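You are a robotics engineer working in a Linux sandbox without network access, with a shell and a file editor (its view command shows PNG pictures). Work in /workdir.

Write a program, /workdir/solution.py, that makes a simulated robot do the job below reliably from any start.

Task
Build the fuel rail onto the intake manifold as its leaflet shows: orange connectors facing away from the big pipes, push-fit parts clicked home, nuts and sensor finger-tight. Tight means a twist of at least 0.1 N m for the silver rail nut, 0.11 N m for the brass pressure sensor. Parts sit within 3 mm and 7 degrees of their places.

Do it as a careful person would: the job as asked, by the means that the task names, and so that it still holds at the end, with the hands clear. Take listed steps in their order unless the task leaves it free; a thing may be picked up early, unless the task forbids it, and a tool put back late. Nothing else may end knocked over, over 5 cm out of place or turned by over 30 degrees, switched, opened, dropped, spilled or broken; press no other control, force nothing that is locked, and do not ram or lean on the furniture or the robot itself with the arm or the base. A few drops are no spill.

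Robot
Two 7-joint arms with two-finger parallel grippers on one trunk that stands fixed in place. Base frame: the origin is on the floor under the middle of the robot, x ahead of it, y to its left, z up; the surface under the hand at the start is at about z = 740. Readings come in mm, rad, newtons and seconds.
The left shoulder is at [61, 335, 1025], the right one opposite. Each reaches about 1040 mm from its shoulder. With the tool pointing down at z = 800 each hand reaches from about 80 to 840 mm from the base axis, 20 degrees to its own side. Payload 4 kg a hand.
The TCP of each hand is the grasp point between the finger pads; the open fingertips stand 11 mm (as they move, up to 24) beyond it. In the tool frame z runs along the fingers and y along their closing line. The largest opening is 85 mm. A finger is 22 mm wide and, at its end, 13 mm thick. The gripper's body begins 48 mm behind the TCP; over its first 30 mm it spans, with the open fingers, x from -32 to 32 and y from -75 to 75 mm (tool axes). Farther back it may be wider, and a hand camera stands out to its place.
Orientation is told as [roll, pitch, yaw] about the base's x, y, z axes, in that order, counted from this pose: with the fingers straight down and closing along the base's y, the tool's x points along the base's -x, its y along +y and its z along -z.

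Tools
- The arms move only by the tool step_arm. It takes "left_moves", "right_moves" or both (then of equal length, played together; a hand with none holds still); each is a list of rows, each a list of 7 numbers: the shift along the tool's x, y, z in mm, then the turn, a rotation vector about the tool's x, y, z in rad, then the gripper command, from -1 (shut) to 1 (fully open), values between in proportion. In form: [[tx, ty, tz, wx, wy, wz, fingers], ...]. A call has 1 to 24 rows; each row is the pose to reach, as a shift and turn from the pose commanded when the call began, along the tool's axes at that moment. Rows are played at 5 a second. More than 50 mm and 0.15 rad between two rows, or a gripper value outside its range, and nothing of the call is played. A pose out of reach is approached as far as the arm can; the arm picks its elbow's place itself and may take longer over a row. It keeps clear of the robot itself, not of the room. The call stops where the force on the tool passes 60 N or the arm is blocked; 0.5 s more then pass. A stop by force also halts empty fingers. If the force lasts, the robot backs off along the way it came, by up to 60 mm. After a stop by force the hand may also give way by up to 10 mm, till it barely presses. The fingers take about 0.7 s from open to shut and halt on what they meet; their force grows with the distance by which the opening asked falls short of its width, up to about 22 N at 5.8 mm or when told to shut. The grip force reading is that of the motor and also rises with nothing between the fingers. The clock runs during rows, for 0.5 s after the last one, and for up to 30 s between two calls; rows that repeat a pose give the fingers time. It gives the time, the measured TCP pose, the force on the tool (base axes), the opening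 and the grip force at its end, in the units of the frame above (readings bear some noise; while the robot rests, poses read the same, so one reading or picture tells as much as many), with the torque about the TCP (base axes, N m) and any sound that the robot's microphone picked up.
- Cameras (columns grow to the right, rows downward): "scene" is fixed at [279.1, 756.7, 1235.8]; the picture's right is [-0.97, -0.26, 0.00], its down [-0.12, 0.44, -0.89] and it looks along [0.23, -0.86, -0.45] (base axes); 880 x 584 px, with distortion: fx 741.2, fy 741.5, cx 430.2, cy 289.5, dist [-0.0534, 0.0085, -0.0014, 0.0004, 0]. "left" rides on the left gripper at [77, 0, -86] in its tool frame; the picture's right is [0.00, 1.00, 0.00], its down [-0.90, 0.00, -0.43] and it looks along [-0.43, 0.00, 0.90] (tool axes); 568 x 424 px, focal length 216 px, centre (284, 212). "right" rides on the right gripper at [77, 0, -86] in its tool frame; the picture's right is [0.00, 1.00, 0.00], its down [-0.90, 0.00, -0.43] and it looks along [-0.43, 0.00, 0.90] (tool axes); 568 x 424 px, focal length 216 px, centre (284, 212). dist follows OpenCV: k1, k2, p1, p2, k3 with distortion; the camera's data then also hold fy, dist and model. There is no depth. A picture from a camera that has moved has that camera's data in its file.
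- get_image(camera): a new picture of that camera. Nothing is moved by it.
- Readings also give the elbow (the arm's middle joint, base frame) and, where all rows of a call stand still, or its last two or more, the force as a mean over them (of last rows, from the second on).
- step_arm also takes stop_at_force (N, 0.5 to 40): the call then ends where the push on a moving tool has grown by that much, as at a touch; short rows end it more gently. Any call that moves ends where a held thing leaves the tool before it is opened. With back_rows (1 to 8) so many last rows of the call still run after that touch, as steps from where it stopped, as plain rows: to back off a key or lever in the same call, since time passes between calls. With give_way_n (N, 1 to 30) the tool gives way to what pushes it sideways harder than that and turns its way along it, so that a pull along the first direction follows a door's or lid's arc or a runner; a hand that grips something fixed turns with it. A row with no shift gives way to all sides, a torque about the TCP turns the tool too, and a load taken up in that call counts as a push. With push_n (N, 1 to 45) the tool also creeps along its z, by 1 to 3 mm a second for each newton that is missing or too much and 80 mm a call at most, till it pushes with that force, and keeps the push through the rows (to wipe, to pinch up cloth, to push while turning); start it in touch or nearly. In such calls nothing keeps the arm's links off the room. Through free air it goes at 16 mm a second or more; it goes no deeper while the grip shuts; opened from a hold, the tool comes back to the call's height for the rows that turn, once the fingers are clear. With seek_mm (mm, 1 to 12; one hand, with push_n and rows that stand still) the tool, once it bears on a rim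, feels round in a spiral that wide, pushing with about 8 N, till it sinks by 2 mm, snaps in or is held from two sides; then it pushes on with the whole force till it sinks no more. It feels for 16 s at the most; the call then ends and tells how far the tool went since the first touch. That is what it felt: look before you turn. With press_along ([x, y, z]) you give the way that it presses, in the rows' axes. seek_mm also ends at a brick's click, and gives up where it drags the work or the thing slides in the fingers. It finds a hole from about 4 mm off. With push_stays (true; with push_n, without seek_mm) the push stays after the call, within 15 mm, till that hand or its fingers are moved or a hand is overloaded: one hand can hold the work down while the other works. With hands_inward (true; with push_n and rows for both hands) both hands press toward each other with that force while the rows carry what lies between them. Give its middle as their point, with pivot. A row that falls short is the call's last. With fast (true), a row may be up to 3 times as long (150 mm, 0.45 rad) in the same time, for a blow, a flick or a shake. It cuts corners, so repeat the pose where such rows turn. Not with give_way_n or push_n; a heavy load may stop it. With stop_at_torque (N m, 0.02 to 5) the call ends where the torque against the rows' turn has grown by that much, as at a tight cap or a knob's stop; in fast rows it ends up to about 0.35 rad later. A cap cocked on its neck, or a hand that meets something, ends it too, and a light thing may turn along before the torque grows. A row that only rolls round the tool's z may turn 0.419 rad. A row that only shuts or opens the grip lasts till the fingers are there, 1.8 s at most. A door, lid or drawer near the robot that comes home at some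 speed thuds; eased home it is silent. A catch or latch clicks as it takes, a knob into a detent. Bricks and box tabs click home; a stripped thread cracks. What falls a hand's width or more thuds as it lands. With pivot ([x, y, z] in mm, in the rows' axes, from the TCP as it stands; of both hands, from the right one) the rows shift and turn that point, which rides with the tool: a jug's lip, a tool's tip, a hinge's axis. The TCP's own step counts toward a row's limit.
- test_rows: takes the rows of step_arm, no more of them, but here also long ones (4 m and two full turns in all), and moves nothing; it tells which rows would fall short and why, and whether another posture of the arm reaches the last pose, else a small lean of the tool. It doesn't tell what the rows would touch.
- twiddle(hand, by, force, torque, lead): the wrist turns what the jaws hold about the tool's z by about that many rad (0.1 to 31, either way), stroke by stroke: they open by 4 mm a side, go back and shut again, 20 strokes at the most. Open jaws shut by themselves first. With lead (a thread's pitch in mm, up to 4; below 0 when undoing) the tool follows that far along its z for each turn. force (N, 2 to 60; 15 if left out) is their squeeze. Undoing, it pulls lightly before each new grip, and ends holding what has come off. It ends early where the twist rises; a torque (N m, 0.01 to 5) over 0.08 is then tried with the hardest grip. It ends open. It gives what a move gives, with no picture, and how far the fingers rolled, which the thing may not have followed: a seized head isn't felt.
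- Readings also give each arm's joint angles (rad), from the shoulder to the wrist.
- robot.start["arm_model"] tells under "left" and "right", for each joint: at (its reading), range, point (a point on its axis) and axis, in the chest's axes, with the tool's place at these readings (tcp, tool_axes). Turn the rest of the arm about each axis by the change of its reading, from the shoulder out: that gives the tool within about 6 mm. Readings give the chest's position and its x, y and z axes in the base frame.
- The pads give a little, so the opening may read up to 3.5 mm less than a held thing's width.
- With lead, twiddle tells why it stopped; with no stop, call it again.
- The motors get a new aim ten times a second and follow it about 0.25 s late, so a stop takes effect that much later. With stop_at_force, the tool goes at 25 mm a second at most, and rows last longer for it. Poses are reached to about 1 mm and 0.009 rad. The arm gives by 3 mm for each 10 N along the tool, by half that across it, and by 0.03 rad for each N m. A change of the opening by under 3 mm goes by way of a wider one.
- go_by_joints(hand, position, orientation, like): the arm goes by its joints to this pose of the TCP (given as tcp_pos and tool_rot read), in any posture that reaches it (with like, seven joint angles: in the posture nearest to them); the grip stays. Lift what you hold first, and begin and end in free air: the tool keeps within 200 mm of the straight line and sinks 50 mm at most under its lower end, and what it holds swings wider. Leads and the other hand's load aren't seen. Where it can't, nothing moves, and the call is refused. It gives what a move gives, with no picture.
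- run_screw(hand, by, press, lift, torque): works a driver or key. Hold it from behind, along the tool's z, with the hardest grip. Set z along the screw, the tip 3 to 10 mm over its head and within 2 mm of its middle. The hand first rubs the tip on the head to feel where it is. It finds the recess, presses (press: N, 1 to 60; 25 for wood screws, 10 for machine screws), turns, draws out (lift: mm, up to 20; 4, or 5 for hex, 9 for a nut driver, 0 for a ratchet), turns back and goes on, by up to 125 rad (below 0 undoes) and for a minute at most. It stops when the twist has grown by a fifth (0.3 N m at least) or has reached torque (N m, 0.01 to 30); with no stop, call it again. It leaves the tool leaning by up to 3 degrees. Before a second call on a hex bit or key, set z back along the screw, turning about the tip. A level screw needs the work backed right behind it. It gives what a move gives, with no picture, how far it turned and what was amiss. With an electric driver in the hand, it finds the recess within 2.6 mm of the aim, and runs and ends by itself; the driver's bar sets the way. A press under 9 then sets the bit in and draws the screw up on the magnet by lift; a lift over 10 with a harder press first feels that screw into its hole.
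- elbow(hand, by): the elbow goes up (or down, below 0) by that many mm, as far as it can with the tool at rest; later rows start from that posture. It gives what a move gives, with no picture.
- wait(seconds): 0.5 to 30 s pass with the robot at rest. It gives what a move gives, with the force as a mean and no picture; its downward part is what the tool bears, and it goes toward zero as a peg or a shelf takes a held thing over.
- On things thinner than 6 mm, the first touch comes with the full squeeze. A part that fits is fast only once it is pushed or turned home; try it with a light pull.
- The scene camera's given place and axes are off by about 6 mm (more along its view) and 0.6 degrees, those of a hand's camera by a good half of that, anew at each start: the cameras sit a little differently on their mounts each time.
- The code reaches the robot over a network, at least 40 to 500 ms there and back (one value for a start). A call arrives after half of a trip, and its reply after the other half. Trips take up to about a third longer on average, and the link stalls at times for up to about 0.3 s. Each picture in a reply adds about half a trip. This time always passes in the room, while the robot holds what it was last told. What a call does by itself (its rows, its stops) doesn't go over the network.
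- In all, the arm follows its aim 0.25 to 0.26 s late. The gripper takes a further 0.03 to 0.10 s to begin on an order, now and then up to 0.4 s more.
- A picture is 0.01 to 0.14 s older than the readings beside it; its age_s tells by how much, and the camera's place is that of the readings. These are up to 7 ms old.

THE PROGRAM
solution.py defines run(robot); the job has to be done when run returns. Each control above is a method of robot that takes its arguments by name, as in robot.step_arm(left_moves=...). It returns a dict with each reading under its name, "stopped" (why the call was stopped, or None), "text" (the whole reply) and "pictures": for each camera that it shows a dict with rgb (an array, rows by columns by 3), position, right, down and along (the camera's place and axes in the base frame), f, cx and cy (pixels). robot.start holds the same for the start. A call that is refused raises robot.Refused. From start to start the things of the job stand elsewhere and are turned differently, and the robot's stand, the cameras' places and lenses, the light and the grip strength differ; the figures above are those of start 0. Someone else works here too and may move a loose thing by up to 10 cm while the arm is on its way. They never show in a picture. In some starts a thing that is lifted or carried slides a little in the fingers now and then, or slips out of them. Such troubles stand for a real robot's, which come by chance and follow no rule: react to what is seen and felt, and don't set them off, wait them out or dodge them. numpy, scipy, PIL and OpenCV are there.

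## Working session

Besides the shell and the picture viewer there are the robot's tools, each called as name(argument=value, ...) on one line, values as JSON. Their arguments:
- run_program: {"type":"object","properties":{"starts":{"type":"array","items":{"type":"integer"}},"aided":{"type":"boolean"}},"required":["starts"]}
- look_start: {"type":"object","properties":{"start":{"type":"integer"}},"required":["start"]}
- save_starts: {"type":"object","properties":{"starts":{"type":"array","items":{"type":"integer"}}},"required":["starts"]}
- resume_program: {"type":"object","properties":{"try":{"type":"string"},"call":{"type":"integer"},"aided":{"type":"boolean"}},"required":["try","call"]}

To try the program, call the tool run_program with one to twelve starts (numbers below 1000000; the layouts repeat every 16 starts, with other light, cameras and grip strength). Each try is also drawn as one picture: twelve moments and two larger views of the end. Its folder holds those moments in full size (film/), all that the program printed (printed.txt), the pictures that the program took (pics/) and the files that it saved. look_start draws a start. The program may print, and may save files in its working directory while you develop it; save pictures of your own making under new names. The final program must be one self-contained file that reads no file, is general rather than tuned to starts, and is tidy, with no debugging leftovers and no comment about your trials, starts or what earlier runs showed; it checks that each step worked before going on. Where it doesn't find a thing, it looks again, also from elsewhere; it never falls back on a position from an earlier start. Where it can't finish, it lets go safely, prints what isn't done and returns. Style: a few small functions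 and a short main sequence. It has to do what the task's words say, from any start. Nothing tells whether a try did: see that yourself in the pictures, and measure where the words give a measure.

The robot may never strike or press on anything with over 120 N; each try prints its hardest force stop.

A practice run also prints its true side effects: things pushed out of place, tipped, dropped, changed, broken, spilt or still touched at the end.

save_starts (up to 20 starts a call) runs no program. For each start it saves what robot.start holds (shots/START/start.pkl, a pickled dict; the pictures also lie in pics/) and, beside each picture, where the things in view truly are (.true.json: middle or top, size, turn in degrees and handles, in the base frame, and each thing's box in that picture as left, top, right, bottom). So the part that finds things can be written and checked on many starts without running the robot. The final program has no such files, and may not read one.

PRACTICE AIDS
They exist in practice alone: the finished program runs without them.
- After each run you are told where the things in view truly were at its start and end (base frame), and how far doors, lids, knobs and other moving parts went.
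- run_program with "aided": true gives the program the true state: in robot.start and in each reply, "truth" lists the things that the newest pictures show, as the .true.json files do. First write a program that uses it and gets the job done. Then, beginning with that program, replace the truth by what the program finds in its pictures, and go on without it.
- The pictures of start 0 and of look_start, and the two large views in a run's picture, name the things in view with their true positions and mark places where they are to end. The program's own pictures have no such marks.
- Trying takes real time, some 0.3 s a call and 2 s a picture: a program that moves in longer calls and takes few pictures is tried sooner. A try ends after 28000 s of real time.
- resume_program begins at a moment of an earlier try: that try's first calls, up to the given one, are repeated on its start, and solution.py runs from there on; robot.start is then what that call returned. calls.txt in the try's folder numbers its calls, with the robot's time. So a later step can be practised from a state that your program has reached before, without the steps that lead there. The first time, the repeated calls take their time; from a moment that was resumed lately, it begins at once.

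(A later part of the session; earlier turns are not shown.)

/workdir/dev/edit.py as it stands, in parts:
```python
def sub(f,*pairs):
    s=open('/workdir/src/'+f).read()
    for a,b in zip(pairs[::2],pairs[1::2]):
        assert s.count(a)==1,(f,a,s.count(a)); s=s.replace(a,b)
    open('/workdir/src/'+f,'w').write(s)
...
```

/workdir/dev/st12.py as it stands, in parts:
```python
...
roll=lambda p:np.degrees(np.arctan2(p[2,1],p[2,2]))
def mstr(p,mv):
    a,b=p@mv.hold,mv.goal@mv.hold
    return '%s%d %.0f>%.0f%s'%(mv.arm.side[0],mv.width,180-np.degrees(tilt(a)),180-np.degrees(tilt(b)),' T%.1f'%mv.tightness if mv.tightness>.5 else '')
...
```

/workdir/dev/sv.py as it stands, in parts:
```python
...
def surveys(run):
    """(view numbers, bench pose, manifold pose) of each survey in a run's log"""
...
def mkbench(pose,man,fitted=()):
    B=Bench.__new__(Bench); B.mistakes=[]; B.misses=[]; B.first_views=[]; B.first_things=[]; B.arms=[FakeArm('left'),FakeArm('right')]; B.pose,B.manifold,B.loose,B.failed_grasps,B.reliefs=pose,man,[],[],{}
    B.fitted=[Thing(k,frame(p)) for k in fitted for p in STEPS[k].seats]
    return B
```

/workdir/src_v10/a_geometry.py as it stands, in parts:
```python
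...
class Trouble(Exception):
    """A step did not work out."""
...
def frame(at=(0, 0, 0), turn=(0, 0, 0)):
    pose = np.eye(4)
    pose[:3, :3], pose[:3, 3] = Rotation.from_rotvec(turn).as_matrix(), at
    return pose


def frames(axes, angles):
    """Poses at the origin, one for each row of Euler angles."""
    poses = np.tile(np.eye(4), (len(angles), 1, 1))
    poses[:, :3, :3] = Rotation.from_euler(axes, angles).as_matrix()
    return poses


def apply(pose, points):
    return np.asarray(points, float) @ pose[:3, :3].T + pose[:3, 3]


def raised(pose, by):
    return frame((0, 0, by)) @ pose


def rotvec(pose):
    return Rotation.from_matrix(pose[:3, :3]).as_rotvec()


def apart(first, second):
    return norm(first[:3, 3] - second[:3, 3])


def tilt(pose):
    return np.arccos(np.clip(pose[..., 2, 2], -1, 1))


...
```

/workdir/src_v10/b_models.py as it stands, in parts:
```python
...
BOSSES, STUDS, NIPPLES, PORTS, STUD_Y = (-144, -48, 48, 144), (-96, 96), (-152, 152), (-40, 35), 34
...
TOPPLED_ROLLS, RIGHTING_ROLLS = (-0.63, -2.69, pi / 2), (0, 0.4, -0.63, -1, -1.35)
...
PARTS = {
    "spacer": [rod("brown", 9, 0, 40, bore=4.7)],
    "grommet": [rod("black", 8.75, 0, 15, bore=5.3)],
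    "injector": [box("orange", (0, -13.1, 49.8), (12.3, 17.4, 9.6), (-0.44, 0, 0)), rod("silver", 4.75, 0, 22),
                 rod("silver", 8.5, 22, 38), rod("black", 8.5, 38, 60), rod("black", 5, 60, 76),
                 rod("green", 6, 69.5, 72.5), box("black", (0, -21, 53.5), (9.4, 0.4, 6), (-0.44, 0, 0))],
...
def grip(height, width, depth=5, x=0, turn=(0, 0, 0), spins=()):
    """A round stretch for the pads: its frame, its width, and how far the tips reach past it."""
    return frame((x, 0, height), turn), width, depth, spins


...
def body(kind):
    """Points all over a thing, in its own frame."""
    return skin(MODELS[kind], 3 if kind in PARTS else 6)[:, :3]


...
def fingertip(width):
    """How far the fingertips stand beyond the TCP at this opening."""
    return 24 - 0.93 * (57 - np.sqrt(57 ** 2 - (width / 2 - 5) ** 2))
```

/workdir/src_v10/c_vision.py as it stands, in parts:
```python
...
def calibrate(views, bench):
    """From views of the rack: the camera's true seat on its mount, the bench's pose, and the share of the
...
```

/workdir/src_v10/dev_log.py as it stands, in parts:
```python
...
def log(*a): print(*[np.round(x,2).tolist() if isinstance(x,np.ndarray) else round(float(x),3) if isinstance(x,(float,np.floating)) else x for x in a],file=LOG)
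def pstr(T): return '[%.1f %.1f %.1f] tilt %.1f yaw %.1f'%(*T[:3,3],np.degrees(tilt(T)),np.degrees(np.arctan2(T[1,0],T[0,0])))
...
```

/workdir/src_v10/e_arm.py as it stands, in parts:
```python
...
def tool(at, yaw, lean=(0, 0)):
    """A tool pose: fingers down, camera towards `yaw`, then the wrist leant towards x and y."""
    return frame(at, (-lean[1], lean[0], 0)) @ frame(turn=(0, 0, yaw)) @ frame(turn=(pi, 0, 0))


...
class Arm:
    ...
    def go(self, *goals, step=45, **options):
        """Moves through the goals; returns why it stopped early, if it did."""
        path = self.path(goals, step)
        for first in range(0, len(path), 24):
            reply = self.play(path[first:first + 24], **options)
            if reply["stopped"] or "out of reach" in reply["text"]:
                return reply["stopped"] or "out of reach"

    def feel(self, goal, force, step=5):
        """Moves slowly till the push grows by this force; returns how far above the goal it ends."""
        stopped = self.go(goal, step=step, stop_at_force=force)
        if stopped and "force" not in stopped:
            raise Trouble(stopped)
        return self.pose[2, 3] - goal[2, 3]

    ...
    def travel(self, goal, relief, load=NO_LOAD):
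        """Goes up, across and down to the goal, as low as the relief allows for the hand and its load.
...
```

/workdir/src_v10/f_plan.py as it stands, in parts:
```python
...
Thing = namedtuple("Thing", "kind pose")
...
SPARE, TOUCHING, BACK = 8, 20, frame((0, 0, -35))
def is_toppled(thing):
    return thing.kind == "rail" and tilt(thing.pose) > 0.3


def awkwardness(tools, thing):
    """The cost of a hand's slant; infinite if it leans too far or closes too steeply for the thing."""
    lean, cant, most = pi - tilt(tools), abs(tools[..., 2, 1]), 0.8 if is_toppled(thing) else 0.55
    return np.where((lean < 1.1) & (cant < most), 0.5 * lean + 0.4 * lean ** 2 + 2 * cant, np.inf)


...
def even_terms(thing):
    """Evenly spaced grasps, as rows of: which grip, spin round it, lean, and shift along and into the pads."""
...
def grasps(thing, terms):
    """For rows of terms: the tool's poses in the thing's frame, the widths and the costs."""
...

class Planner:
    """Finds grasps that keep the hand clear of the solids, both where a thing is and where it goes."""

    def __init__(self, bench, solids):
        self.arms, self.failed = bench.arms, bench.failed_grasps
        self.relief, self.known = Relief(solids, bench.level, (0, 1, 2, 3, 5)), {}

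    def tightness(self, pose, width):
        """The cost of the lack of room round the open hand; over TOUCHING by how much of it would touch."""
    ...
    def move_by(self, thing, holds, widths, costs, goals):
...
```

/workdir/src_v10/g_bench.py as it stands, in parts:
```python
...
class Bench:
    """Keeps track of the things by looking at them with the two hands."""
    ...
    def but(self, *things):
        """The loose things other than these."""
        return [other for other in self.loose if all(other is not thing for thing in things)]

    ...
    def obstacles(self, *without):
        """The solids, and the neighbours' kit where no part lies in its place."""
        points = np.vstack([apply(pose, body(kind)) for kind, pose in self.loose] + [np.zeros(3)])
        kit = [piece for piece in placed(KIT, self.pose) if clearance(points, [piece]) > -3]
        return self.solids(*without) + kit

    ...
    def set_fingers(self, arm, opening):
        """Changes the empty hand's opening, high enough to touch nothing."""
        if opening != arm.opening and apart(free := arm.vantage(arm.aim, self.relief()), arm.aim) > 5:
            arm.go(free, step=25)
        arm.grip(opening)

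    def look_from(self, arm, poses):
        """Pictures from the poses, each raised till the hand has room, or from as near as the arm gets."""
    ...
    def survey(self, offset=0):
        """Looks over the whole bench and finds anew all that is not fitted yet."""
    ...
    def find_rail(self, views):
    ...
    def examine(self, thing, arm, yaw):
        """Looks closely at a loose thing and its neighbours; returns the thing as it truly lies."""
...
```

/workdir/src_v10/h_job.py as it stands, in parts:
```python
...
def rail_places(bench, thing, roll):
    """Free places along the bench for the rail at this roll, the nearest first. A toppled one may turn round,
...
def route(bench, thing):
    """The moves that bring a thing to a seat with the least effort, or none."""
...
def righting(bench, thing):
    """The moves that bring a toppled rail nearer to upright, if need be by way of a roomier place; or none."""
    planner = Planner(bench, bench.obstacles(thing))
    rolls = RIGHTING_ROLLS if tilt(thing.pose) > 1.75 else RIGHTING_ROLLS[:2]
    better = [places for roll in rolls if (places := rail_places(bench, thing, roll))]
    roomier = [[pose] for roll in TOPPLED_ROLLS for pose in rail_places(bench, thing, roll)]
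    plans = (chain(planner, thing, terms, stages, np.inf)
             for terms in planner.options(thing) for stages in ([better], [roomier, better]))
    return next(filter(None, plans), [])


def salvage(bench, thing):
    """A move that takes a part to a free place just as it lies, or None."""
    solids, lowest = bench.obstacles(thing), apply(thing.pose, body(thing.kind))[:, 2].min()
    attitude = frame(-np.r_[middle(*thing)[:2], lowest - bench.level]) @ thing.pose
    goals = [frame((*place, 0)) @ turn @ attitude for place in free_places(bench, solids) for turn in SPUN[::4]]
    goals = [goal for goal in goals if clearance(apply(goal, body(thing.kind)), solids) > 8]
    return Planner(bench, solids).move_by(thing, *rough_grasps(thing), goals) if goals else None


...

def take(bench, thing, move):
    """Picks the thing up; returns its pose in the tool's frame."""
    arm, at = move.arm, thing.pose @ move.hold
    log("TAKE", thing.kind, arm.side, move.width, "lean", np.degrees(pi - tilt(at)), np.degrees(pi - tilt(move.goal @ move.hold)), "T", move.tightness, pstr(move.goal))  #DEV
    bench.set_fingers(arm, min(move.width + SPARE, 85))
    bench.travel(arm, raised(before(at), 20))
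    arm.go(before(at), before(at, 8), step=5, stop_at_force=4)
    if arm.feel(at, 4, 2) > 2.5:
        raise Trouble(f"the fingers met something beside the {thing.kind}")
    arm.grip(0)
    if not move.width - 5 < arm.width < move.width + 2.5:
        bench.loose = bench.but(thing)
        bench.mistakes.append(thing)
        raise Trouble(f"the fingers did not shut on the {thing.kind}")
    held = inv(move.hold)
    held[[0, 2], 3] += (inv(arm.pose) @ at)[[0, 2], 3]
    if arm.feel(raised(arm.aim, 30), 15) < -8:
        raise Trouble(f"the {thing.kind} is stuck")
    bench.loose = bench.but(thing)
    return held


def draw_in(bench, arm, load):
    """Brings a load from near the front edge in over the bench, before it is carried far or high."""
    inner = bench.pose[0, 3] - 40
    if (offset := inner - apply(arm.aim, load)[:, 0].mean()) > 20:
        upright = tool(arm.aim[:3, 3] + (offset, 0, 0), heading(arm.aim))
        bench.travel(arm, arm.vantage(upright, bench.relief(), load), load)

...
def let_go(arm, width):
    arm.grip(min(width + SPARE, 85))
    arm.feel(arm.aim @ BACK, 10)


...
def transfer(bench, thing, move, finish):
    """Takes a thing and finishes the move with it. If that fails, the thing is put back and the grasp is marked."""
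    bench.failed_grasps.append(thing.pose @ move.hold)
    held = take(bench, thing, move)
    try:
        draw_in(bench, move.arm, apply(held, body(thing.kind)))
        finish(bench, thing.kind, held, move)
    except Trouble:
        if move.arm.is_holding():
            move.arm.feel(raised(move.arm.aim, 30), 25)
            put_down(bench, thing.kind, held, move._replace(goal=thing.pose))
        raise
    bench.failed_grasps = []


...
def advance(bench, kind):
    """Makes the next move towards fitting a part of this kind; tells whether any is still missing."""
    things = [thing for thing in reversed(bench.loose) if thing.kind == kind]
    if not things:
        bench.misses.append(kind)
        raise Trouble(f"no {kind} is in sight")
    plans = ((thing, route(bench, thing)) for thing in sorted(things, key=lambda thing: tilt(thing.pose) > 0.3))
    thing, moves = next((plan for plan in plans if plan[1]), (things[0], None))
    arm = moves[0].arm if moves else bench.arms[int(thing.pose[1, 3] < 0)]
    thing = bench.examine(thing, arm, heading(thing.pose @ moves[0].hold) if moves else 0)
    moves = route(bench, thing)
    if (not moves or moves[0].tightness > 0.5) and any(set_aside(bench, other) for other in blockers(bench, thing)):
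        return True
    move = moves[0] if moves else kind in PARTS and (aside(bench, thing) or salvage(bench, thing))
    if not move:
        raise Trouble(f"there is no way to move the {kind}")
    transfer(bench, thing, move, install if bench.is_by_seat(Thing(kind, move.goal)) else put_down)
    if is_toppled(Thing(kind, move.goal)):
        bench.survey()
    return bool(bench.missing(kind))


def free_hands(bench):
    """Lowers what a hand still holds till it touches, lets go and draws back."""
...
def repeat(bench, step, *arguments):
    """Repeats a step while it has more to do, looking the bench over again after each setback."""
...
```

```bash
cd /workdir && for r in 027_start63 028_start79 030_start91 030_start95; do echo "=== $r"; grep CALIBRATED runs/$r/log.txt | tail -1; n=$(grep -n "TAKE rail" runs/$r/log.txt | head -1 | cut -d: -f1); m=$(grep -n "^TROUBLE" runs/$r/log.txt | cut -d: -f1 | awk -v n=$n '$1>n{print;exit}'); sed -n "$((n-1)),$((m+2))p" runs/$r/log.txt | grep -v " look " | cut -c1-190;  grep -A12 "^SURVEY" runs/$r/log.txt | grep " rail" | head -3; done
```

```text
=== 027_start63
CALIBRATED [-4.1, -1.65, 0.94] [435.5 -0.0 739.4] tilt 0.0 yaw 0.1 0.959
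EXAMINE rail [706.5 -54.0 761.3] tilt 0.4 yaw 91.5 -> [706.7 -53.4 761.4] tilt 0.3 yaw 91.5 0.646
TAKE rail right 20 lean 20.904 20.904 T 0.0 [681.7 -53.4 761.4] tilt 0.3 yaw 91.5
  #413 r 1057.5 [685.0 -33.1 855.4] h2.36  w 27.6 F [0.7, 0.3, 0.3] Mz 0.02 
  #414 r 1063.1 [696.1 -92.4 942.6] h0.00 l-0.12,-0.00 w 27.6 F [-0.6, -0.4, 0.1] Mz -0.01 
  #415 r 1065.1 [696.7 -93.7 840.3] h0.01 l-0.37,0.00 w 27.6 F [-0.1, 0.4, -0.7] Mz 0.03 
  #416 r 1067.2 [695.7 -92.4 803.1] h0.01 l-0.37,-0.01 w 27.6 F [-0.4, -0.3, 0.8] Mz -0.02 
  #417 r 1068.6 [695.5 -92.3 796.0] h0.01 l-0.37,-0.01 w 27.6 F [0.4, 0.5, 0.0] Mz -0.01 
  #418 r 1069.8 [696.9 -93.4 796.1] h0.01 l-0.37,-0.00 w 19.3 F [0.6, -2.2, 0.1] Mz -0.05 
  #419 r 1071.8 [696.1 -92.4 825.9] h0.01 l-0.37,-0.00 w 19.3 F [0.2, 0.6, -4.8] Mz 0.0 
  #420 r 1074.9 [671.0 -93.4 827.4] h0.01 l-0.36,-0.00 w 0.0 F [0.1, -1.2, -3.0] Mz 0.03 {'stopped': 'stopped in row 11 (right hand): the held thing left the tool; the commanded pose is now 
TROUBLE the right hand did not get through: stopped in row 11 (right hand): the held thing left the tool; the commanded pose is now the measured one
  #421 r 1075.8 [672.1 -92.2 830.0] h0.01 l-0.37,-0.01 w 7.9 F [-0.1, -0.8, -0.4] Mz 0.03 
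  #422 r 1077.8 [659.7 -93.0 862.6] h0.01 l-0.37,-0.01 w 7.9 F [1.0, -0.3, 0.2] Mz 0.03 
   rail [706.5 -54.0 761.3] tilt 0.4 yaw 91.5 
   rail [688.5 -61.4 761.3] tilt 0.3 yaw 98.0 
TROUBLE there is no way to move the rail
=== 028_start79
CALIBRATED [-1.04, -1.9, -0.61] [434.7 0.3 739.1] tilt 0.0 yaw 0.1 0.987
EXAMINE rail [705.8 -53.7 761.1] tilt 0.4 yaw 91.4 -> [705.9 -53.1 760.5] tilt 0.1 yaw 91.5 0.685
TAKE rail right 20 lean 21.631 21.761 T 0.0 [676.8 -29.1 761.1] tilt 0.0 yaw 90.1
  #409 r 821.9 [684.4 -31.0 856.1] h2.35  w 27.6 F [-0.5, 0.0, -0.2] Mz -0.01 
  #410 r 827.5 [695.9 -94.7 944.8] h0.00 l-0.14,-0.00 w 27.6 F [0.2, 0.8, -0.2] Mz 0.01 
  #411 r 829.5 [695.3 -92.7 840.4] h0.00 l-0.37,-0.00 w 27.6 F [0.3, -0.3, 0.7] Mz -0.01 
  #412 r 832.1 [695.4 -92.8 801.3] h0.00 l-0.38,-0.00 w 27.6 F [0.5, -0.1, -0.2] Mz 0.01 
  #413 r 833.5 [695.5 -93.1 793.0] h0.00 l-0.38,-0.00 w 27.6 F [-0.6, -0.1, -0.8] Mz 0.01 
  #414 r 834.5 [696.4 -93.8 793.9] h-0.00 l-0.38,0.00 w 19.3 F [-0.9, -0.9, 2.0] Mz -0.13 
  #415 r 836.6 [697.0 -94.0 822.7] h-0.01 l-0.38,0.00 w 19.3 F [-0.2, -0.4, -4.6] Mz 0.0 
  #416 r 840.0 [666.5 -70.4 805.0] h-0.02 l-0.38,0.01 w 19.3 F [-0.3, -0.3, -3.8] Mz -0.01 
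  inhand [0.04, -0.15, 0.23] [-0.24, 0.45, -0.49] 0.622
  #418 r 841.1 [667.0 -69.3 798.5] h-0.03 l-0.37,0.00 w 19.3 F [-0.1, 0.7, -3.8] Mz 0.0 
  #419 r 842.5 [667.1 -69.3 794.4] h-0.03 l-0.37,0.00 w 19.3 F [0.9, 0.4, -2.5] Mz -0.02 
  peck [0, 0] -0.287 [0.9, -0.16]
  #420 r 843.5 [666.7 -68.4 793.5] h-0.03 l-0.37,0.00 w 27.5 F [0.2, -0.4, -0.2] Mz 0.01 
  #421 r 845.8 [653.1 -69.1 826.6] h-0.03 l-0.37,0.00 w 28.2 F [0.1, 0.2, -1.0] Mz 0.0 
  #422 r 854.1 [633.8 -70.8 844.1] h2.22  w 28.2 F [-0.2, 0.3, 0.5] Mz 0.04 
  #423 r 855.1 [632.8 -70.6 843.1] h2.35  w 27.7 F [0.0, 0.3, 0.9] Mz 0.02 
  #425 r 857.3 [719.6 15.3 922.4] h2.35 l-0.17,-0.09 w 27.7 F [0.8, -0.5, -0.3] Mz 0.0 
  #427 r 859.3 [655.6 -8.7 818.9] h2.35  w 28.0 F [0.0, 0.8, 0.4] Mz -0.02 
EXAMINE rail [676.8 -29.1 761.1] tilt 0.0 yaw 90.1 -> [676.8 -28.6 760.6] tilt 0.1 yaw 90.2 0.671
TAKE rail right 20 lean 22.952 23.036 T 0.2 [520.1 -29.2 840.5] tilt 0.1 yaw -87.3
  #429 r 866.2 [660.8 -32.6 817.4] h1.58 l-0.40,-0.02 w 28.0 F [0.5, 1.2, -0.4] Mz 0.02 
  #430 r 868.4 [667.9 -32.3 781.4] h1.58 l-0.40,-0.02 w 27.7 F [-0.7, -0.5, -0.2] Mz 0.05 
  #431 r 869.8 [671.5 -32.8 774.6] h1.58 l-0.40,-0.03 w 27.7 F [-0.9, -0.1, 0.1] Mz -0.02 
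  #432 r 871.0 [671.8 -32.2 775.0] h1.58 l-0.40,-0.03 w 19.1 F [0.2, -1.2, 0.1] Mz -0.02 
  #433 r 873.0 [671.2 -33.4 804.7] h1.58 l-0.40,-0.03 w 19.1 F [0.8, 0.4, -4.1] Mz 0.0 
  #434 r 876.9 [667.3 -30.7 970.1] h1.50 l-0.04,-0.02 w 0.0 F [0.5, 0.5, 0.1] Mz 0.04 {'stopped': 'stopped in row 14 (right hand): the held thing left the tool; the commanded pose is now the
TROUBLE the right hand did not get through: stopped in row 14 (right hand): the held thing left the tool; the commanded pose is now the measured one
  #435 r 877.9 [667.5 -31.1 970.3] h1.50 l-0.04,-0.02 w 8.0 F [0.2, 0.2, -0.9] Mz 0.03 
  #436 r 880.1 [666.1 -32.4 1005.6] h1.50 l-0.06,-0.03 w 8.0 F [0.8, 0.0, 0.3] Mz -0.01 
   rail [705.8 -53.6 761.4] tilt 0.5 yaw 91.4 
   rail [705.8 -53.7 761.1] tilt 0.4 yaw 91.4 
TROUBLE no rail is in sight
=== 030_start91
CALIBRATED [-0.76, -3.74, 0.32] [435.3 100.2 739.4] tilt 0.0 yaw 0.1 0.71
EXAMINE rail [667.7 55.2 761.4] tilt 0.5 yaw -90.5 -> [667.9 55.1 761.4] tilt 0.2 yaw -90.6 0.685
TAKE rail left 20 lean 12.535 12.678 T 0.2 [505.0 102.5 840.5] tilt 0.1 yaw -90.2
  #758 l 1880.5 [646.5 34.3 820.4] h-2.36  w 27.6 F [0.4, -0.5, -0.6] Mz -0.01 
  #759 l 1883.2 [658.9 56.6 820.4] h-1.58 l-0.22,-0.03 w 27.6 F [-1.0, 0.5, 0.5] Mz 0.0 
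  #760 l 1885.6 [662.5 56.4 784.0] h-1.58 l-0.21,-0.03 w 27.6 F [-0.1, -0.3, 0.0] Mz -0.01 
  #761 l 1887.1 [665.2 56.4 776.3] h-1.58 l-0.22,-0.02 w 27.6 F [0.5, -0.7, 0.4] Mz -0.02 
  #762 l 1888.3 [664.8 56.3 776.2] h-1.58 l-0.22,-0.02 w 18.7 F [-1.4, -0.1, -1.2] Mz -0.01 
  #763 l 1890.8 [665.0 56.2 806.2] h-1.58 l-0.22,-0.02 w 0.0 F [0.0, 0.6, -0.6] Mz 0.01 {'stopped': 'stopped in row 7 (left hand): the held thing left the tool; the commanded pose is now the
TROUBLE stopped in row 7 (left hand): the held thing left the tool; the commanded pose is now the measured one
  #764 l 1892.0 [665.0 56.1 806.1] h-1.58 l-0.22,-0.02 w 7.9 F [0.2, 1.3, 0.2] Mz -0.01 
  #765 l 1894.3 [657.4 54.5 839.9] h-1.58 l-0.22,-0.02 w 7.9 F [0.0, 0.2, -0.3] Mz -0.02 
   rail [667.9 55.1 761.6] tilt 0.7 yaw -90.6 
   rail [667.9 55.2 761.0] tilt 0.5 yaw -90.5 
   rail [667.8 55.2 761.6] tilt 0.4 yaw -90.5 
=== 030_start95
CALIBRATED [-0.16, -5.56, -0.82] [434.5 -0.7 739.8] tilt 0.0 yaw 0.1 0.995
EXAMINE rail [705.9 -54.1 760.8] tilt 0.5 yaw 91.5 -> [705.7 -54.6 761.2] tilt 0.3 yaw 91.5 0.698
TAKE rail right 20 lean 23.189 23.136 T 0.0 [676.5 -30.4 761.8] tilt 0.0 yaw 90.1
  #581 r 1399.2 [686.4 -33.6 856.9] h2.34  w 27.6 F [0.1, 0.0, -0.2] Mz -0.01 
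  #582 r 1405.7 [692.1 -95.6 940.6] h0.04 l-0.10,0.00 w 27.6 F [0.6, 0.0, -0.3] Mz 0.02 
  #583 r 1408.7 [692.3 -95.1 838.4] h0.03 l-0.40,-0.01 w 27.6 F [-0.7, -0.3, 0.2] Mz 0.02 
  #584 r 1411.0 [693.6 -95.4 801.3] h0.03 l-0.40,-0.01 w 27.6 F [-0.8, 0.3, 0.1] Mz 0.0 
  #585 r 1412.5 [694.9 -95.5 794.5] h0.03 l-0.40,-0.01 w 27.6 F [0.3, -0.3, 0.3] Mz -0.03 
  #586 r 1413.5 [695.6 -94.8 795.5] h0.04 l-0.40,-0.01 w 19.2 F [-0.5, 3.3, 0.9] Mz 0.1 
  #587 r 1415.7 [695.0 -95.6 824.4] h0.03 l-0.41,-0.01 w 19.2 F [0.0, 0.0, -3.4] Mz -0.01 
  #588 r 1418.2 [677.8 -81.0 891.8] h0.03 l-0.41,-0.01 w 0.0 F [-0.3, 1.1, 0.0] Mz -0.05 {'stopped': 'stopped in row 7 (right hand): the held thing left the tool; the commanded pose is now t
TROUBLE the right hand did not get through: stopped in row 7 (right hand): the held thing left the tool; the commanded pose is now the measured one
  #589 r 1419.3 [678.5 -82.9 891.9] h0.02 l-0.41,-0.01 w 8.0 F [0.1, 0.5, -0.5] Mz 0.01 
  #590 r 1421.3 [664.8 -82.9 924.6] h0.02 l-0.41,-0.01 w 8.0 F [-1.2, 0.3, 0.3] Mz -0.04 
   rail [705.8 -54.2 760.9] tilt 0.4 yaw 91.5 
   rail [705.7 -54.1 760.6] tilt 0.5 yaw 91.5 
   rail [705.9 -54.3 760.6] tilt 0.4 yaw 91.5 
```

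```bash
cd /workdir; cat dev/x_drop.py; cat dev/edit.py
```

```text
# practice only: let things fall on purpose, to test the finding and the recovery
ARMED=[None]; TRUTH={}; NOW=[0]; RNG=[None]
_play,_note,_look,_survey=Arm.play,Arm.note,Arm.look,Bench.survey
def fall(self,poses,k):
    ARMED[0]=None; wide=self.width+8
    rows=[[*map(float,(*s[:3,3],*rotvec(s),(wide if i>=k else 0)/42.5-1))] for i,s in enumerate(inv(self.aim)@p for p in poses[:k+2])]
    self.opening=wide; self.note(self.call(self.robot.step_arm,**{f'{self.side}_moves':rows}))
    log('DROPPED',pstr(poses[k])); raise Trouble('let fall on purpose')
def play(self,poses,**options):
    if ARMED[0] is not None and self.is_holding() and not options and len(poses)>1:
        if ARMED[0]<len(poses): fall(self,poses,ARMED[0])
        ARMED[0]-=len(poses)
    return _play(self,poses,**options)
def note(self,reply,aim=None):
    NOW[0]=reply['t']; return _note(self,reply,aim)
def look(self):
    if ARMED[0] is not None and self.is_holding(): fall(self,[self.aim]*2,0)
    get=self.robot.get_image; reply=get(camera=self.side)
    for t in reply.get('truth') or (): TRUTH[(t['name'],*np.round(np.array(t['centre'])/3))]=t
    picture,self.heard=reply['pictures'][self.side],self.heard+str(reply.get('heard'))
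    log_view(self,picture)
    return View(picture,self.mount,placed(hand_model(self.width),self.pose))
NAMES={'fuel rail':'rail','injector grommet':'grommet','rail spacer':'spacer','brass pressure sensor':'sensor','red pulse damper':'damper','fuel injector':'injector','silver rail nut':'nut','yellow dust cap':'cap'}
def survey(self,offset=0):
    TRUTH.clear(); before=list(self.loose); _survey(self,offset)
    truth=[(NAMES[t['name']],t['centre'],t['tilt']) for t in TRUTH.values() if t['name'] in NAMES]
    known=self.loose+[Thing(k,self.manifold@p) for k,p in self.fitted]
    mid=lambda t:apply(t.pose,(body(t.kind).min(0)+body(t.kind).max(0))/2)
    for k,c,tl in truth:
        if all(t.kind!=k or norm(mid(t)-c)>(12 if k in KEYED else 6) for t in known): log('MISSED',k,c,tl,apply(inv(self.pose),c).round())
    for t in self.loose:
        if t.kind not in('nut','cap') and all(t.kind!=k or norm(mid(t)-c)>12 for k,c,_ in truth): log('FALSE',t.kind,pstr(t.pose))
    pickle.dump(dict(pose=self.pose,man=self.manifold,loose=[tuple(t) for t in self.loose],before=[tuple(t) for t in before],fitted=[tuple(t) for t in self.fitted],truth=truth),open('s%04d.pkl'%(CALLS[0]-2),'wb'))
Arm.play,Arm.note,Arm.look,Bench.survey=play,note,look,survey
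def one_move(bench,thing):
    moves=route(bench,thing)
    if moves:
        thing=bench.examine(thing,moves[0].arm,heading(thing.pose@moves[0].hold)); moves=route(bench,thing)
    if (not moves or moves[0].tightness>0.5) and any(set_aside(bench,o) for o in blockers(bench,thing)): return
    if not moves: log('NOWAY',thing.kind,pstr(inv(bench.pose)@thing.pose)); STUCK.append(middle(*thing)); return
    transfer(bench,thing,moves[0],put_down if moves[1:] or is_toppled(thing) else install)
    if is_toppled(Thing(thing.kind,moves[0].goal)): bench.survey()
STUCK=[]
def drops(robot):
    rng=np.random.default_rng(int(abs(robot.start['left_tcp_pos'][0]*1000+robot.start['right_tcp_pos'][1]*10)))
    bench=Bench(robot); bench.calibrate(); repeat(bench,Bench.survey); fresh=[]; rights=0
    while NOW[0]<1450:
        ok=[t for t in bench.loose if all(norm(middle(*t)-s)>8 for s in STUCK)]
        rails=[t for t in ok if t.kind=='rail']; small=[t for t in ok if t.kind!='rail']
        hard=[t for t in fresh if any(t is o for o in ok) and t.kind!='rail' and clearance(middle(*t),bench.solids(*bench.loose))<22]
        if rails and is_toppled(rails[0]) and rights<5: thing=rails[0]; ARMED[0]=None; rights+=1
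        else:
            if hard: thing=hard[0]
            elif rails and not is_toppled(rails[0]) and rng.random()<.33: thing=rails[0]; rights=0
            else: thing=small[rng.integers(len(small))]
            ARMED[0]=int(rng.integers(0,26))
        log('CYCLE',thing.kind,pstr(inv(bench.pose)@thing.pose),ARMED[0],'hard' if hard else ''); fresh=[]; old=list(bench.loose)
        try: one_move(bench,thing)
        except Trouble as trouble:
            log('TROUBLE',trouble); ARMED[0]=None
            if 'purpose' in str(trouble): bench.failed_grasps=[]
            for k in (1,-1):
                try: free_hands(bench); bench.survey(25*k*(-1)**rng.integers(2)); break
                except Trouble as trouble: log('TROUBLE',trouble)
            fresh=[t for t in bench.loose if all(o.kind!=t.kind or norm(middle(*o)-middle(*t))>10 for o in old)]
            for t in fresh: log('LANDED',t.kind,pstr(inv(bench.pose)@t.pose),'roll %.0f'%np.degrees(np.arctan2(t.pose[2,1],t.pose[2,2])))
            log('WANTED',{k:bench.wanted(k) for k in STEPS if bench.wanted(k)})
    for arm in bench.arms:
        with suppress(Trouble): bench.travel(arm,arm.home)
def run(robot):
    try: drops(robot)
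    except Exception:
        import traceback; log('CRASH',traceback.format_exc())
def sub(f,*pairs):
    s=open('/workdir/src/'+f).read()
    for a,b in zip(pairs[::2],pairs[1::2]):
        assert s.count(a)==1,(f,a,s.count(a)); s=s.replace(a,b)
    open('/workdir/src/'+f,'w').write(s)
def between(f,a,b):
    s=open('/workdir/src/'+f).read(); i=s.index(a); return s[i:s.index(b,i)] if b else s[i:]
```

```bash
cd /workdir && cat > /tmp/e3.py <<'EOF'
exec(open('dev/edit.py').read())
sub('f_plan.py','''class Planner:''','''def tab_grasps(thing):
    """Grasps across the rail's tabs, cheaper for the one nearer the wall; given as by grasps()."""
    turns = frames("ZYX", list(product((-pi / 2, pi / 2), np.arange(48) * pi / 24, [pi])))
    holds = np.vstack([frame((x, STUD_Y, 8)) @ turns @ frame((0, 0, 8 - fingertip(22))) for x in STUDS])
    costs = awkwardness(thing.pose @ holds, thing) - 0.1 * thing.pose[0, 0] * holds[:, 0, 3]
    return holds, np.full(len(holds), 22), costs - costs.min().clip(None, 0)


class Planner:''')
sub('h_job.py','''def salvage(bench, thing):''','''def dragging(bench, thing):
    """A short move by a tab that rolls a toppled rail up or draws it away from the wall, or None."""
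    def is_close(pose):
        return 3 < apart(pose, thing.pose) < 45 and norm(rotvec(inv(pose) @ thing.pose)) < 1.3

    planner, rolls = Planner(bench, bench.obstacles(thing)), RIGHTING_ROLLS[:2] + TOPPLED_ROLLS
    goals = (pose for roll in rolls for pose in sorted(rail_places(bench, thing, roll), key=lambda pose: pose[0, 3]))
    moves = (planner.move_by(thing, *tab_grasps(thing), [goal]) for goal in goals if is_close(goal))
    return next(filter(None, moves), None)


def salvage(bench, thing):''',
'''def take(bench, thing, move):
    """Picks the thing up; returns its pose in the tool's frame."""
''','''def grasp(bench, thing, move):
    """Shuts the fingers on the thing; returns its pose in the tool's frame."""
''','''    held[[0, 2], 3] += (inv(arm.pose) @ at)[[0, 2], 3]
    if arm.feel(raised(arm.aim, 30), 15) < -8:
        raise Trouble(f"the {thing.kind} is stuck")
    bench.loose = bench.but(thing)
    return held
''','''    held[[0, 2], 3] += (inv(arm.pose) @ at)[[0, 2], 3]
    return held


def drag(bench, thing, move):
    """Slides and rolls a thing to the move's goal without lifting it clear, and looks how it came to lie."""
    arm, end = move.arm, move.goal @ move.hold
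    bench.failed_grasps.append(thing.pose @ move.hold)
    grasp(bench, thing, move)
    arm.go(raised(arm.aim, 4), raised(end, 4), raised(end, 1), step=4, stop_at_force=15)
    let_go(arm, move.width)
    bench.survey()
''','''    held = take(bench, thing, move)
    try:
''','''    held = grasp(bench, thing, move)
    if move.arm.feel(raised(move.arm.aim, 30), 15) < -8:
        raise Trouble(f"the {thing.kind} is stuck")
    bench.loose = bench.but(thing)
    try:
''','''    move = moves[0] if moves else kind in PARTS''','''    if not moves and is_toppled(thing) and (move := dragging(bench, thing)):
        drag(bench, thing, move)
        return True
    move = moves[0] if moves else kind in PARTS''')
EOF
python3 /tmp/e3.py; cat > dev/st14.py <<'EOF'
exec(open('/workdir/dev/st12.py').read().split("if __name__")[0])
S=surveys('030_start91'); ns,pose,man=S[-1]
def show(p,rt,B):
    out=[]
    for m in rt: out.append(mstr(p,m)+' -> '+pstr(inv(B.pose)@m.goal).split(' tilt')[0]+' roll %.0f yaw %.0f'%(roll(m.goal),np.degrees(np.arctan2(m.goal[1,0],m.goal[0,0])))); p=m.goal
    return out or 'NONE'
C=[((263,58,23.5),0.72,pi/2),((263,0,23.5),0.72,pi/2),((252,58,10.7),pi/2,pi/2),((240,0,10.7),pi/2,pi/2),((239,-41,10),pi/2,-pi/2+0.04),((258,0,10.7),pi/2,-pi/2),((230,0,10.7),pi/2,-pi/2),((230,0,10.7),pi/2,pi/2),((250,-45,23),-0.63,-pi/2),((262,-45,23),-0.63,pi/2),((255,0,28),-2.69,pi/2),((245,0,28),-2.69,-pi/2),((223,31,13.4),1.76,1.36)]
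for at,r,yaw in C[int(sys.argv[1])::2]:
    B=mkbench(pose,man,('spacer','grommet','injector')); p=pose@frame(at)@frames('ZX',[(yaw,r)])[0]
    th=Thing('rail',p); B.loose=[th]; t0=time.time(); rt=route(B,th); m=dragging(B,th)
    print(at,round(r,2),round(yaw,2),show(p,rt,B),'| drag',show(p,[m] if m else [],B),'%.0fs'%(time.time()-t0),flush=True)
EOF
(python3 dev/st14.py 0 > /tmp/a.txt 2>&1 &) ; python3 dev/st14.py 1; sleep 5; cat /tmp/a.txt
```

```text
(263, 0, 23.5) 0.72 1.57 ['l20 45>4 -> [-60.0 0.0 16.7] roll 90 yaw -90', 'r20 25>42 -> [242.0 0.0 24.4] roll 23 yaw 90'] | drag ['l22 11>30 -> [230.0 30.0 24.4] roll 23 yaw 90'] 5s
(240, 0, 10.7) 1.57 1.57 NONE | drag ['l22 15>15 -> [230.0 30.0 16.7] roll 90 yaw 90'] 7s
(258, 0, 10.7) 1.57 -1.57 NONE | drag ['l22 15>15 -> [230.0 30.0 16.7] roll 90 yaw -90'] 6s
(230, 0, 10.7) 1.57 1.57 ['l20 15>15 T1.5 -> [-60.0 0.0 16.7] roll 90 yaw -90', 'r20 25>42 -> [242.0 0.0 24.4] roll 23 yaw 90'] | drag ['l22 15>15 -> [230.0 30.0 16.7] roll 90 yaw 90'] 4s
(262, -45, 23) -0.63 1.57 ['l20 48>22 T1.5 -> [6.0 45.0 52.0] roll 0 yaw 90'] | drag NONE 5s
(245, 0, 28) -2.69 -1.57 ['l20 25>25 -> [-60.0 0.0 28.8] roll -154 yaw 90', 'l20 38>44 -> [242.0 -30.0 43.5] roll -77 yaw -90'] | drag NONE 5s
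(263, 58, 23.5) 0.72 1.57 NONE | drag ['l22 11>30 -> [230.0 30.0 24.4] roll 23 yaw 90'] 7s
(252, 58, 10.7) 1.57 1.57 NONE | drag ['l22 23>23 -> [230.0 30.0 16.7] roll 90 yaw 90'] 6s
(239, -41, 10) 1.57 -1.53 NONE | drag ['r22 15>15 -> [230.0 0.0 16.7] roll 90 yaw -90'] 6s
(230, 0, 10.7) 1.57 -1.57 ['l20 15>15 T1.5 -> [-60.0 0.0 16.7] roll 90 yaw -90', 'r20 25>42 -> [242.0 0.0 24.4] roll 23 yaw 90'] | drag ['l22 8>8 -> [230.0 30.0 16.7] roll 90 yaw -90'] 5s
(250, -45, 23) -0.63 -1.57 ['r20 30>30 -> [-60.0 -60.0 24.1] roll -36 yaw -90', 'r20 5>31 -> [-6.0 45.0 52.0] roll 0 yaw -90'] | drag NONE 5s
(255, 0, 28) -2.69 1.57 ['l20 40>37 -> [242.0 0.0 43.5] roll -77 yaw -90'] | drag NONE 4s
```

```bash
cd /workdir && cat > /tmp/e4.py <<'EOF'
exec(open('dev/edit.py').read())
sub('h_job.py','''    def is_close(pose):
        return 3 < apart(pose, thing.pose) < 45 and norm(rotvec(inv(pose) @ thing.pose)) < 1.3

    planner, rolls = Planner(bench, bench.obstacles(thing)), RIGHTING_ROLLS[:2] + TOPPLED_ROLLS
    goals = (pose for roll in rolls for pose in sorted(rail_places(bench, thing, roll), key=lambda pose: pose[0, 3]))
    moves = (planner.move_by(thing, *tab_grasps(thing), [goal]) for goal in goals if is_close(goal))
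    return next(filter(None, moves), None)
''','''    planner = Planner(bench, bench.obstacles(thing))
    for roll in RIGHTING_ROLLS[:2] + TOPPLED_ROLLS:
        for goal in sorted(rail_places(bench, thing, roll), key=lambda pose: apart(pose, thing.pose) + 2 * pose[0, 3]):
            is_close = 3 < apart(goal, thing.pose) < 50 and norm(rotvec(inv(goal) @ thing.pose)) < 1.3
            if is_close and (move := planner.move_by(thing, *tab_grasps(thing), [goal])):
                return move
''')
EOF
python3 /tmp/e4.py; cat > dev/x_wall.py <<'EOF'

# practice only: let the rail fall by the wall on purpose, to test the righting
T0=time.time(); LIMIT=17*60
_survey,_awk,_install=Bench.survey,awkwardness,install
def rollof(p): return np.degrees(np.arctan2(p[2,1],p[2,2]))
def survey(self,offset=0):
    if not self.first_views: return _survey(self,offset)
    arm=sorted(self.arms,key=Arm.is_parked)[0]; self.set_fingers(arm,85)
    spots=[(30,60),(170,80),(150,250),(170,-60),(60,-120),(-80,0)]
    views=self.look_from(arm,[self.pose@tool((x+offset,(y+offset)*arm.sign,165),0) for x,y in spots])
    self.loose=[t for t in self.loose if t.kind!='rail']; self.find_rail(views)
    for t in self.loose:
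        if t.kind=='rail': log('LANDED',pstr(inv(self.pose)@t.pose),'roll %.0f'%rollof(t.pose),'real %.0f'%(time.time()-T0))
    if time.time()-T0>LIMIT+240: raise TimeoutError
Bench.survey=survey
SCEN=[(1,250,0.75),(-1,250,0.9),(1,243,0.95),(-1,245,-0.5),(1,256,0.7),(-1,256,0.9),(1,252,-0.5)]
def plant(bench,thing,sc):
    global awkwardness
    sign,x,roll=sc
    thing=bench.examine(thing,bench.arms[int(thing.pose[1,3]<0)],0)
    def awkwardness(tools,thing):
        lean,cant=pi-tilt(tools),abs(tools[...,2,1]); return np.where((lean<1.1)&(cant<0.8),0.5*lean+0.4*lean**2+2*cant,np.inf)
    try:
        planner=Planner(bench,bench.obstacles(thing)); terms=even_terms(thing); terms=terms[(terms[:,0]==0)&(terms[:,3]==0)]
        for z in (35,50,65,80):
            move=planner.move(thing,terms,[bench.pose@frame((x,y,z))@frames('ZX',[(sign*pi/2,roll)])[0] for y in (-30,30)])
            if move: break
        else: log('NOPLANT',sc); return
    finally: awkwardness=_awk
    def finish(bench,kind,held,move):
        bench.travel(move.arm,move.goal@inv(held),apply(held,body(kind))); move.arm.grip(30); log('DROPPED',sc,z)
        move.arm.go(move.arm.aim@BACK,step=5,stop_at_force=10)
    transfer(bench,thing,move,finish); bench.survey()
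def right(bench):
    rails=[t for t in bench.loose if t.kind=='rail']
    if rails and not is_toppled(rails[0]):
        if route(bench,rails[0]): return False
    advance(bench,'rail'); return True
def run(robot):
    try:
        k=int(os.environ.get('K',0))+[(-1,0),(75,1),(125,2),(175,3)][0][1]
        bench=Bench(robot); bench.calibrate(); repeat(bench,Bench.survey)
        k=FIRST.get(int(round(bench.pose[0,3]/5)*5)*1000+int(round(bench.pose[1,3]/50)*50),0)
        while time.time()-T0<LIMIT:
            log('CYCLE',SCEN[k%len(SCEN)])
            try: plant(bench,next(t for t in bench.loose if t.kind=='rail'),SCEN[k%len(SCEN)])
            except Trouble as trouble: log('TROUBLE',trouble); free_hands(bench); bench.survey(25)
            repeat(bench,right); log('WANTED upright again'); k+=1
    except Exception:
        import traceback; log('CRASH',traceback.format_exc())
import os
FIRST={435050:0,385150:1,485100:2,435100:4}
EOF
./mk.sh dev/x_wall.py; for r in runs/030_start*; do echo $r $(grep CALIBRATED $r/log.txt | tail -1 | cut -d' ' -f5-6); done; for s in 0 1 2 3 4 5 6 7 8 9 10 11 12 13 14 15; do d=$(ls -d runs/009_start$s runs/010_start$s 2>/dev/null | head -1); echo $s $(grep ^mount $d/log.txt | tail -1 | grep -o "\[[^]]*\] tilt"); done
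```

```text
runs/030_start69 [434.9 49.9
runs/030_start78 [384.6 -50.4
runs/030_start80 [434.9 -0.4
runs/030_start83 [485.6 99.7
runs/030_start84 [484.9 99.5
runs/030_start86 [435.0 49.6
runs/030_start87 [485.5 -49.8
runs/030_start89 [435.4 50.1
runs/030_start90 [485.1 0.1
runs/030_start91 [435.3 100.2
runs/030_start93 [434.8 99.7
runs/030_start95 [434.5 -0.7
0 [435.2 0.2 740.0] tilt
1 [385.3 149.4 739.6] tilt
2 [385.2 -0.4 739.8] tilt
3 [484.5 99.9 739.9] tilt
4 [484.3 100.1 739.4] tilt
5 [435.2 49.6 739.9] tilt
6 [435.2 49.8 739.4] tilt
7 [485.1 -50.3 739.7] tilt
8 [385.0 99.8 740.1] tilt
9 [435.3 49.4 740.4] tilt
10 [485.2 0.0 739.9] tilt
11 [435.1 99.6 740.2] tilt
12 [335.5 99.5 739.5] tilt
13 [434.9 100.3 739.7] tilt
14 [385.1 -50.0 739.7] tilt
15 [435.1 -0.4 739.4] tilt
```

run_program(starts=[5,1,3,13], aided=true)

```text
start 5: the program ran to its end; ended at 1060 s after 392 calls; force stops 0; side effects: none; picture: runs/032_start5/film.png
truly, at the start (base frame, mm): intake manifold middle [532.0, 52.0, 803.0], turned -90.0 degrees; fuel rail middle [643.0, 53.0, 778.0], turned -90.0 degrees; injector grommet middle [315.0, 176.0, 747.0], turned -155.0 degrees; injector grommet middle [478.0, 302.0, 747.0], turned -100.0 degrees; injector grommet middle [331.0, 35.0, 747.0], turned 65.0 degrees; injector grommet middle [347.0, -167.0, 747.0], turned -51.0 degrees; rail spacer middle [334.0, -123.0, 760.0], turned -100.0 degrees; rail spacer middle [381.0, 131.0, 760.0], turned -60.0 degrees; brass pressure sensor middle [409.0, -80.0, 760.0], turned -116.0 degrees; red pulse damper middle [375.0, 192.0, 757.0], turned 110.0 degrees; fuel injector middle [362.0, 303.0, 748.0], turned 58.0 degrees; fuel injector middle [345.0, 287.0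, 748.0], turned -145.0 degrees; fuel injector middle [607.0, 299.0, 748.0], turned -124.0 degrees; fuel injector middle [367.0, -19.0, 748.0], turned -80.0 degrees; silver rail nut middle [406.0, -158.0, 745.0], turned 55.0 degrees; yellow dust cap middle [512.0, -158.0, 749.0], turned 1.0 degrees
truly, at the end (base frame, mm): intake manifold middle [532.0, 52.0, 803.0], turned -90.0 degrees; fuel rail middle [663.0, 21.0, 768.0], turned -90.0 degrees; injector grommet middle [315.0, 176.0, 747.0], turned -155.0 degrees; injector grommet middle [478.0, 302.0, 747.0], turned -100.0 degrees; injector grommet middle [331.0, 35.0, 747.0], turned 65.0 degrees; injector grommet middle [347.0, -167.0, 747.0], turned -51.0 degrees; rail spacer middle [334.0, -123.0, 760.0], turned -100.0 degrees; rail spacer middle [381.0, 131.0, 760.0], turned -60.0 degrees; brass pressure sensor middle [409.0, -80.0, 760.0], turned -116.0 degrees; red pulse damper middle [375.0, 192.0, 757.0], turned 110.0 degrees; fuel injector middle [362.0, 303.0, 748.0], turned 58.0 degrees; fuel injector middle [345.0, 287.0, 748.0], turned -145.0 degrees; fuel injector middle [607.0, 299.0, 748.0], turned -123.0 degrees; fuel injector middle [367.0, -19.0, 748.0], turned -80.0 degrees; silver rail nut middle [406.0, -158.0, 745.0], turned 55.0 degrees; yellow dust cap middle [512.0, -158.0, 749.0], turned 1.0 degrees

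start 1: the program ran to its end; ended at 971 s after 378 calls; force stops 0; side effects: none; picture: runs/032_start1/film.png
truly, at the start (base frame, mm): intake manifold middle [482.0, 152.0, 803.0], turned -90.0 degrees; fuel rail middle [593.0, 153.0, 778.0], turned -90.0 degrees; injector grommet middle [321.0, 224.0, 747.0], turned 59.0 degrees; injector grommet middle [296.0, 167.0, 747.0], turned 128.0 degrees; injector grommet middle [319.0, -9.0, 751.0], turned -169.0 degrees; injector grommet middle [481.0, -61.0, 747.0], turned -80.0 degrees; rail spacer middle [366.0, -56.0, 760.0], turned -111.0 degrees; rail spacer middle [298.0, 354.0, 760.0], turned -10.0 degrees; brass pressure sensor middle [302.0, 395.0, 760.0], turned -173.0 degrees; red pulse damper middle [317.0, 18.0, 760.0], turned -1.0 degrees; fuel injector middle [367.0, 400.0, 748.0], turned -172.0 degrees; fuel injector middle [303.0, 285.0, 748.0], turned -103.0 degrees; fuel injector middle [405.0, 240.0, 782.0], turned -160.0 degrees; fuel injector middle [412.0, 126.0, 748.0], turned 14.0 degrees; silver rail nut middle [443.0, -59.0, 745.0], turned -140.0 degrees; yellow dust cap middle [305.0, 62.0, 747.0], turned -166.0 degrees
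truly, at the end (base frame, mm): intake manifold middle [482.0, 152.0, 803.0], turned -90.0 degrees; injector grommet middle [321.0, 224.0, 747.0], turned 59.0 degrees; injector grommet middle [296.0, 167.0, 747.0], turned 128.0 degrees; injector grommet middle [319.0, -9.0, 751.0], turned -169.0 degrees; injector grommet middle [481.0, -61.0, 747.0], turned -80.0 degrees; rail spacer middle [366.0, -56.0, 760.0], turned -111.0 degrees; rail spacer middle [298.0, 354.0, 760.0], turned -10.0 degrees; brass pressure sensor middle [302.0, 395.0, 760.0], turned -173.0 degrees; red pulse damper middle [317.0, 18.0, 760.0], turned -1.0 degrees; fuel injector middle [367.0, 400.0, 748.0], turned -172.0 degrees; fuel injector middle [303.0, 285.0, 748.0], turned -103.0 degrees; fuel injector middle [405.0, 240.0, 782.0], turned -160.0 degrees; fuel injector middle [412.0, 126.0, 748.0], turned 14.0 degrees; silver rail nut middle [443.0, -59.0, 745.0], turned -140.0 degrees; yellow dust cap middle [305.0, 62.0, 747.0], turned -166.0 degrees; silver rail nut middle [301.0, -48.0, 745.0], turned -104.0 degrees

start 3: the program ran to its end; ended at 1036 s after 381 calls; force stops 0; side effects: none; picture: runs/032_start3/film.png
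truly, at the start (base frame, mm): intake manifold middle [582.0, 103.0, 803.0], turned -90.0 degrees; fuel rail middle [706.0, 136.0, 766.0], turned 92.0 degrees; injector grommet middle [364.0, 353.0, 747.0], turned -40.0 degrees; injector grommet middle [459.0, 365.0, 747.0], turned 95.0 degrees; injector grommet middle [389.0, 134.0, 747.0], turned -170.0 degrees; injector grommet middle [557.0, 333.0, 748.0], turned 153.0 degrees; rail spacer middle [576.0, -112.0, 760.0], turned -164.0 degrees; rail spacer middle [533.0, -143.0, 760.0], turned 29.0 degrees; brass pressure sensor middle [415.0, -138.0, 760.0], turned -135.0 degrees; red pulse damper middle [455.0, -68.0, 757.0], turned 54.0 degrees; fuel injector middle [442.0, 293.0, 748.0], turned -4.0 degrees; fuel injector middle [408.0, 47.0, 748.0], turned 166.0 degrees; fuel injector middle [362.0, 203.0, 748.0], turned -89.0 degrees; fuel injector middle [536.0, 309.0, 748.0], turned 104.0 degrees; silver rail nut middle [653.0, 96.0, 745.0], turned -36.0 degrees; yellow dust cap middle [401.0, -25.0, 749.0], turned -22.0 degrees
truly, at the end (base frame, mm): intake manifold middle [582.0, 103.0, 803.0], turned -90.0 degrees; fuel rail middle [710.0, 71.0, 768.0], turned -90.0 degrees; injector grommet middle [364.0, 353.0, 747.0], turned -40.0 degrees; injector grommet middle [459.0, 365.0, 747.0], turned 95.0 degrees; injector grommet middle [389.0, 134.0, 747.0], turned -170.0 degrees; injector grommet middle [557.0, 333.0, 748.0], turned 153.0 degrees; rail spacer middle [576.0, -112.0, 760.0], turned -164.0 degrees; rail spacer middle [533.0, -143.0, 760.0], turned 29.0 degrees; brass pressure sensor middle [415.0, -138.0, 760.0], turned -135.0 degrees; red pulse damper middle [455.0, -68.0, 757.0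], turned 54.0 degrees; fuel injector middle [442.0, 293.0, 748.0], turned -4.0 degrees; fuel injector middle [408.0, 47.0, 748.0], turned 166.0 degrees; fuel injector middle [362.0, 203.0, 748.0], turned -89.0 degrees; fuel injector middle [536.0, 309.0, 748.0], turned 104.0 degrees; silver rail nut middle [653.0, 96.0, 745.0], turned -36.0 degrees; yellow dust cap middle [401.0, -25.0, 749.0], turned -22.0 degrees
Setback: no rail lies where one was seen. Looking again.

start 13: the program ran to its end; ended at 1136 s after 387 calls; force stops 0; side effects: none; picture: runs/032_start13/film.png
truly, at the start (base frame, mm): intake manifold middle [529.0, 112.0, 803.0], turned -91.0 degrees; fuel rail middle [643.0, 103.0, 778.0], turned -90.0 degrees; injector grommet middle [414.0, 348.0, 747.0], turned 49.0 degrees; injector grommet middle [393.0, 296.0, 747.0], turned -7.0 degrees; injector grommet middle [402.0, -71.0, 747.0], turned -160.0 degrees; injector grommet middle [339.0, -118.0, 747.0], turned 158.0 degrees; rail spacer middle [323.0, 364.0, 760.0], turned 88.0 degrees; rail spacer middle [353.0, -69.0, 760.0], turned -40.0 degrees; brass pressure sensor middle [636.0, -115.0, 751.0], turned 143.0 degrees; red pulse damper middle [322.0, 206.0, 757.0], turned 17.0 degrees; fuel injector middle [494.0, 346.0, 748.0], turned 77.0 degrees; fuel injector middle [336.0, 28.0, 748.0], turned -110.0 degrees; fuel injector middle [387.0, 140.0, 748.0], turned 148.0 degrees; fuel injector middle [305.0, 135.0, 748.0], turned 94.0 degrees; silver rail nut middle [426.0, -114.0, 745.0], turned 27.0 degrees; yellow dust cap middle [596.0, -60.0, 747.0], turned 19.0 degrees
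truly, at the end (base frame, mm): intake manifold middle [529.0, 112.0, 803.0], turned -91.0 degrees; fuel rail middle [661.0, 70.0, 768.0], turned -90.0 degrees; injector grommet middle [414.0, 348.0, 747.0], turned 49.0 degrees; injector grommet middle [393.0, 296.0, 747.0], turned -7.0 degrees; injector grommet middle [402.0, -71.0, 747.0], turned -160.0 degrees; injector grommet middle [339.0, -118.0, 747.0], turned 158.0 degrees; rail spacer middle [323.0, 364.0, 760.0], turned 88.0 degrees; rail spacer middle [353.0, -69.0, 760.0], turned -40.0 degrees; brass pressure sensor middle [636.0, -115.0, 751.0], turned 143.0 degrees; red pulse damper middle [322.0, 206.0, 757.0], turned 17.0 degrees; fuel injector middle [494.0, 346.0, 748.0], turned 77.0 degrees; fuel injector middle [336.0, 28.0, 748.0], turned -110.0 degrees; fuel injector middle [387.0, 140.0, 748.0], turned 148.0 degrees; fuel injector middle [305.0, 135.0, 748.0], turned 94.0 degrees; silver rail nut middle [426.0, -114.0, 745.0], turned 27.0 degrees; yellow dust cap middle [596.0, -60.0, 747.0], turned 19.0 degrees
```

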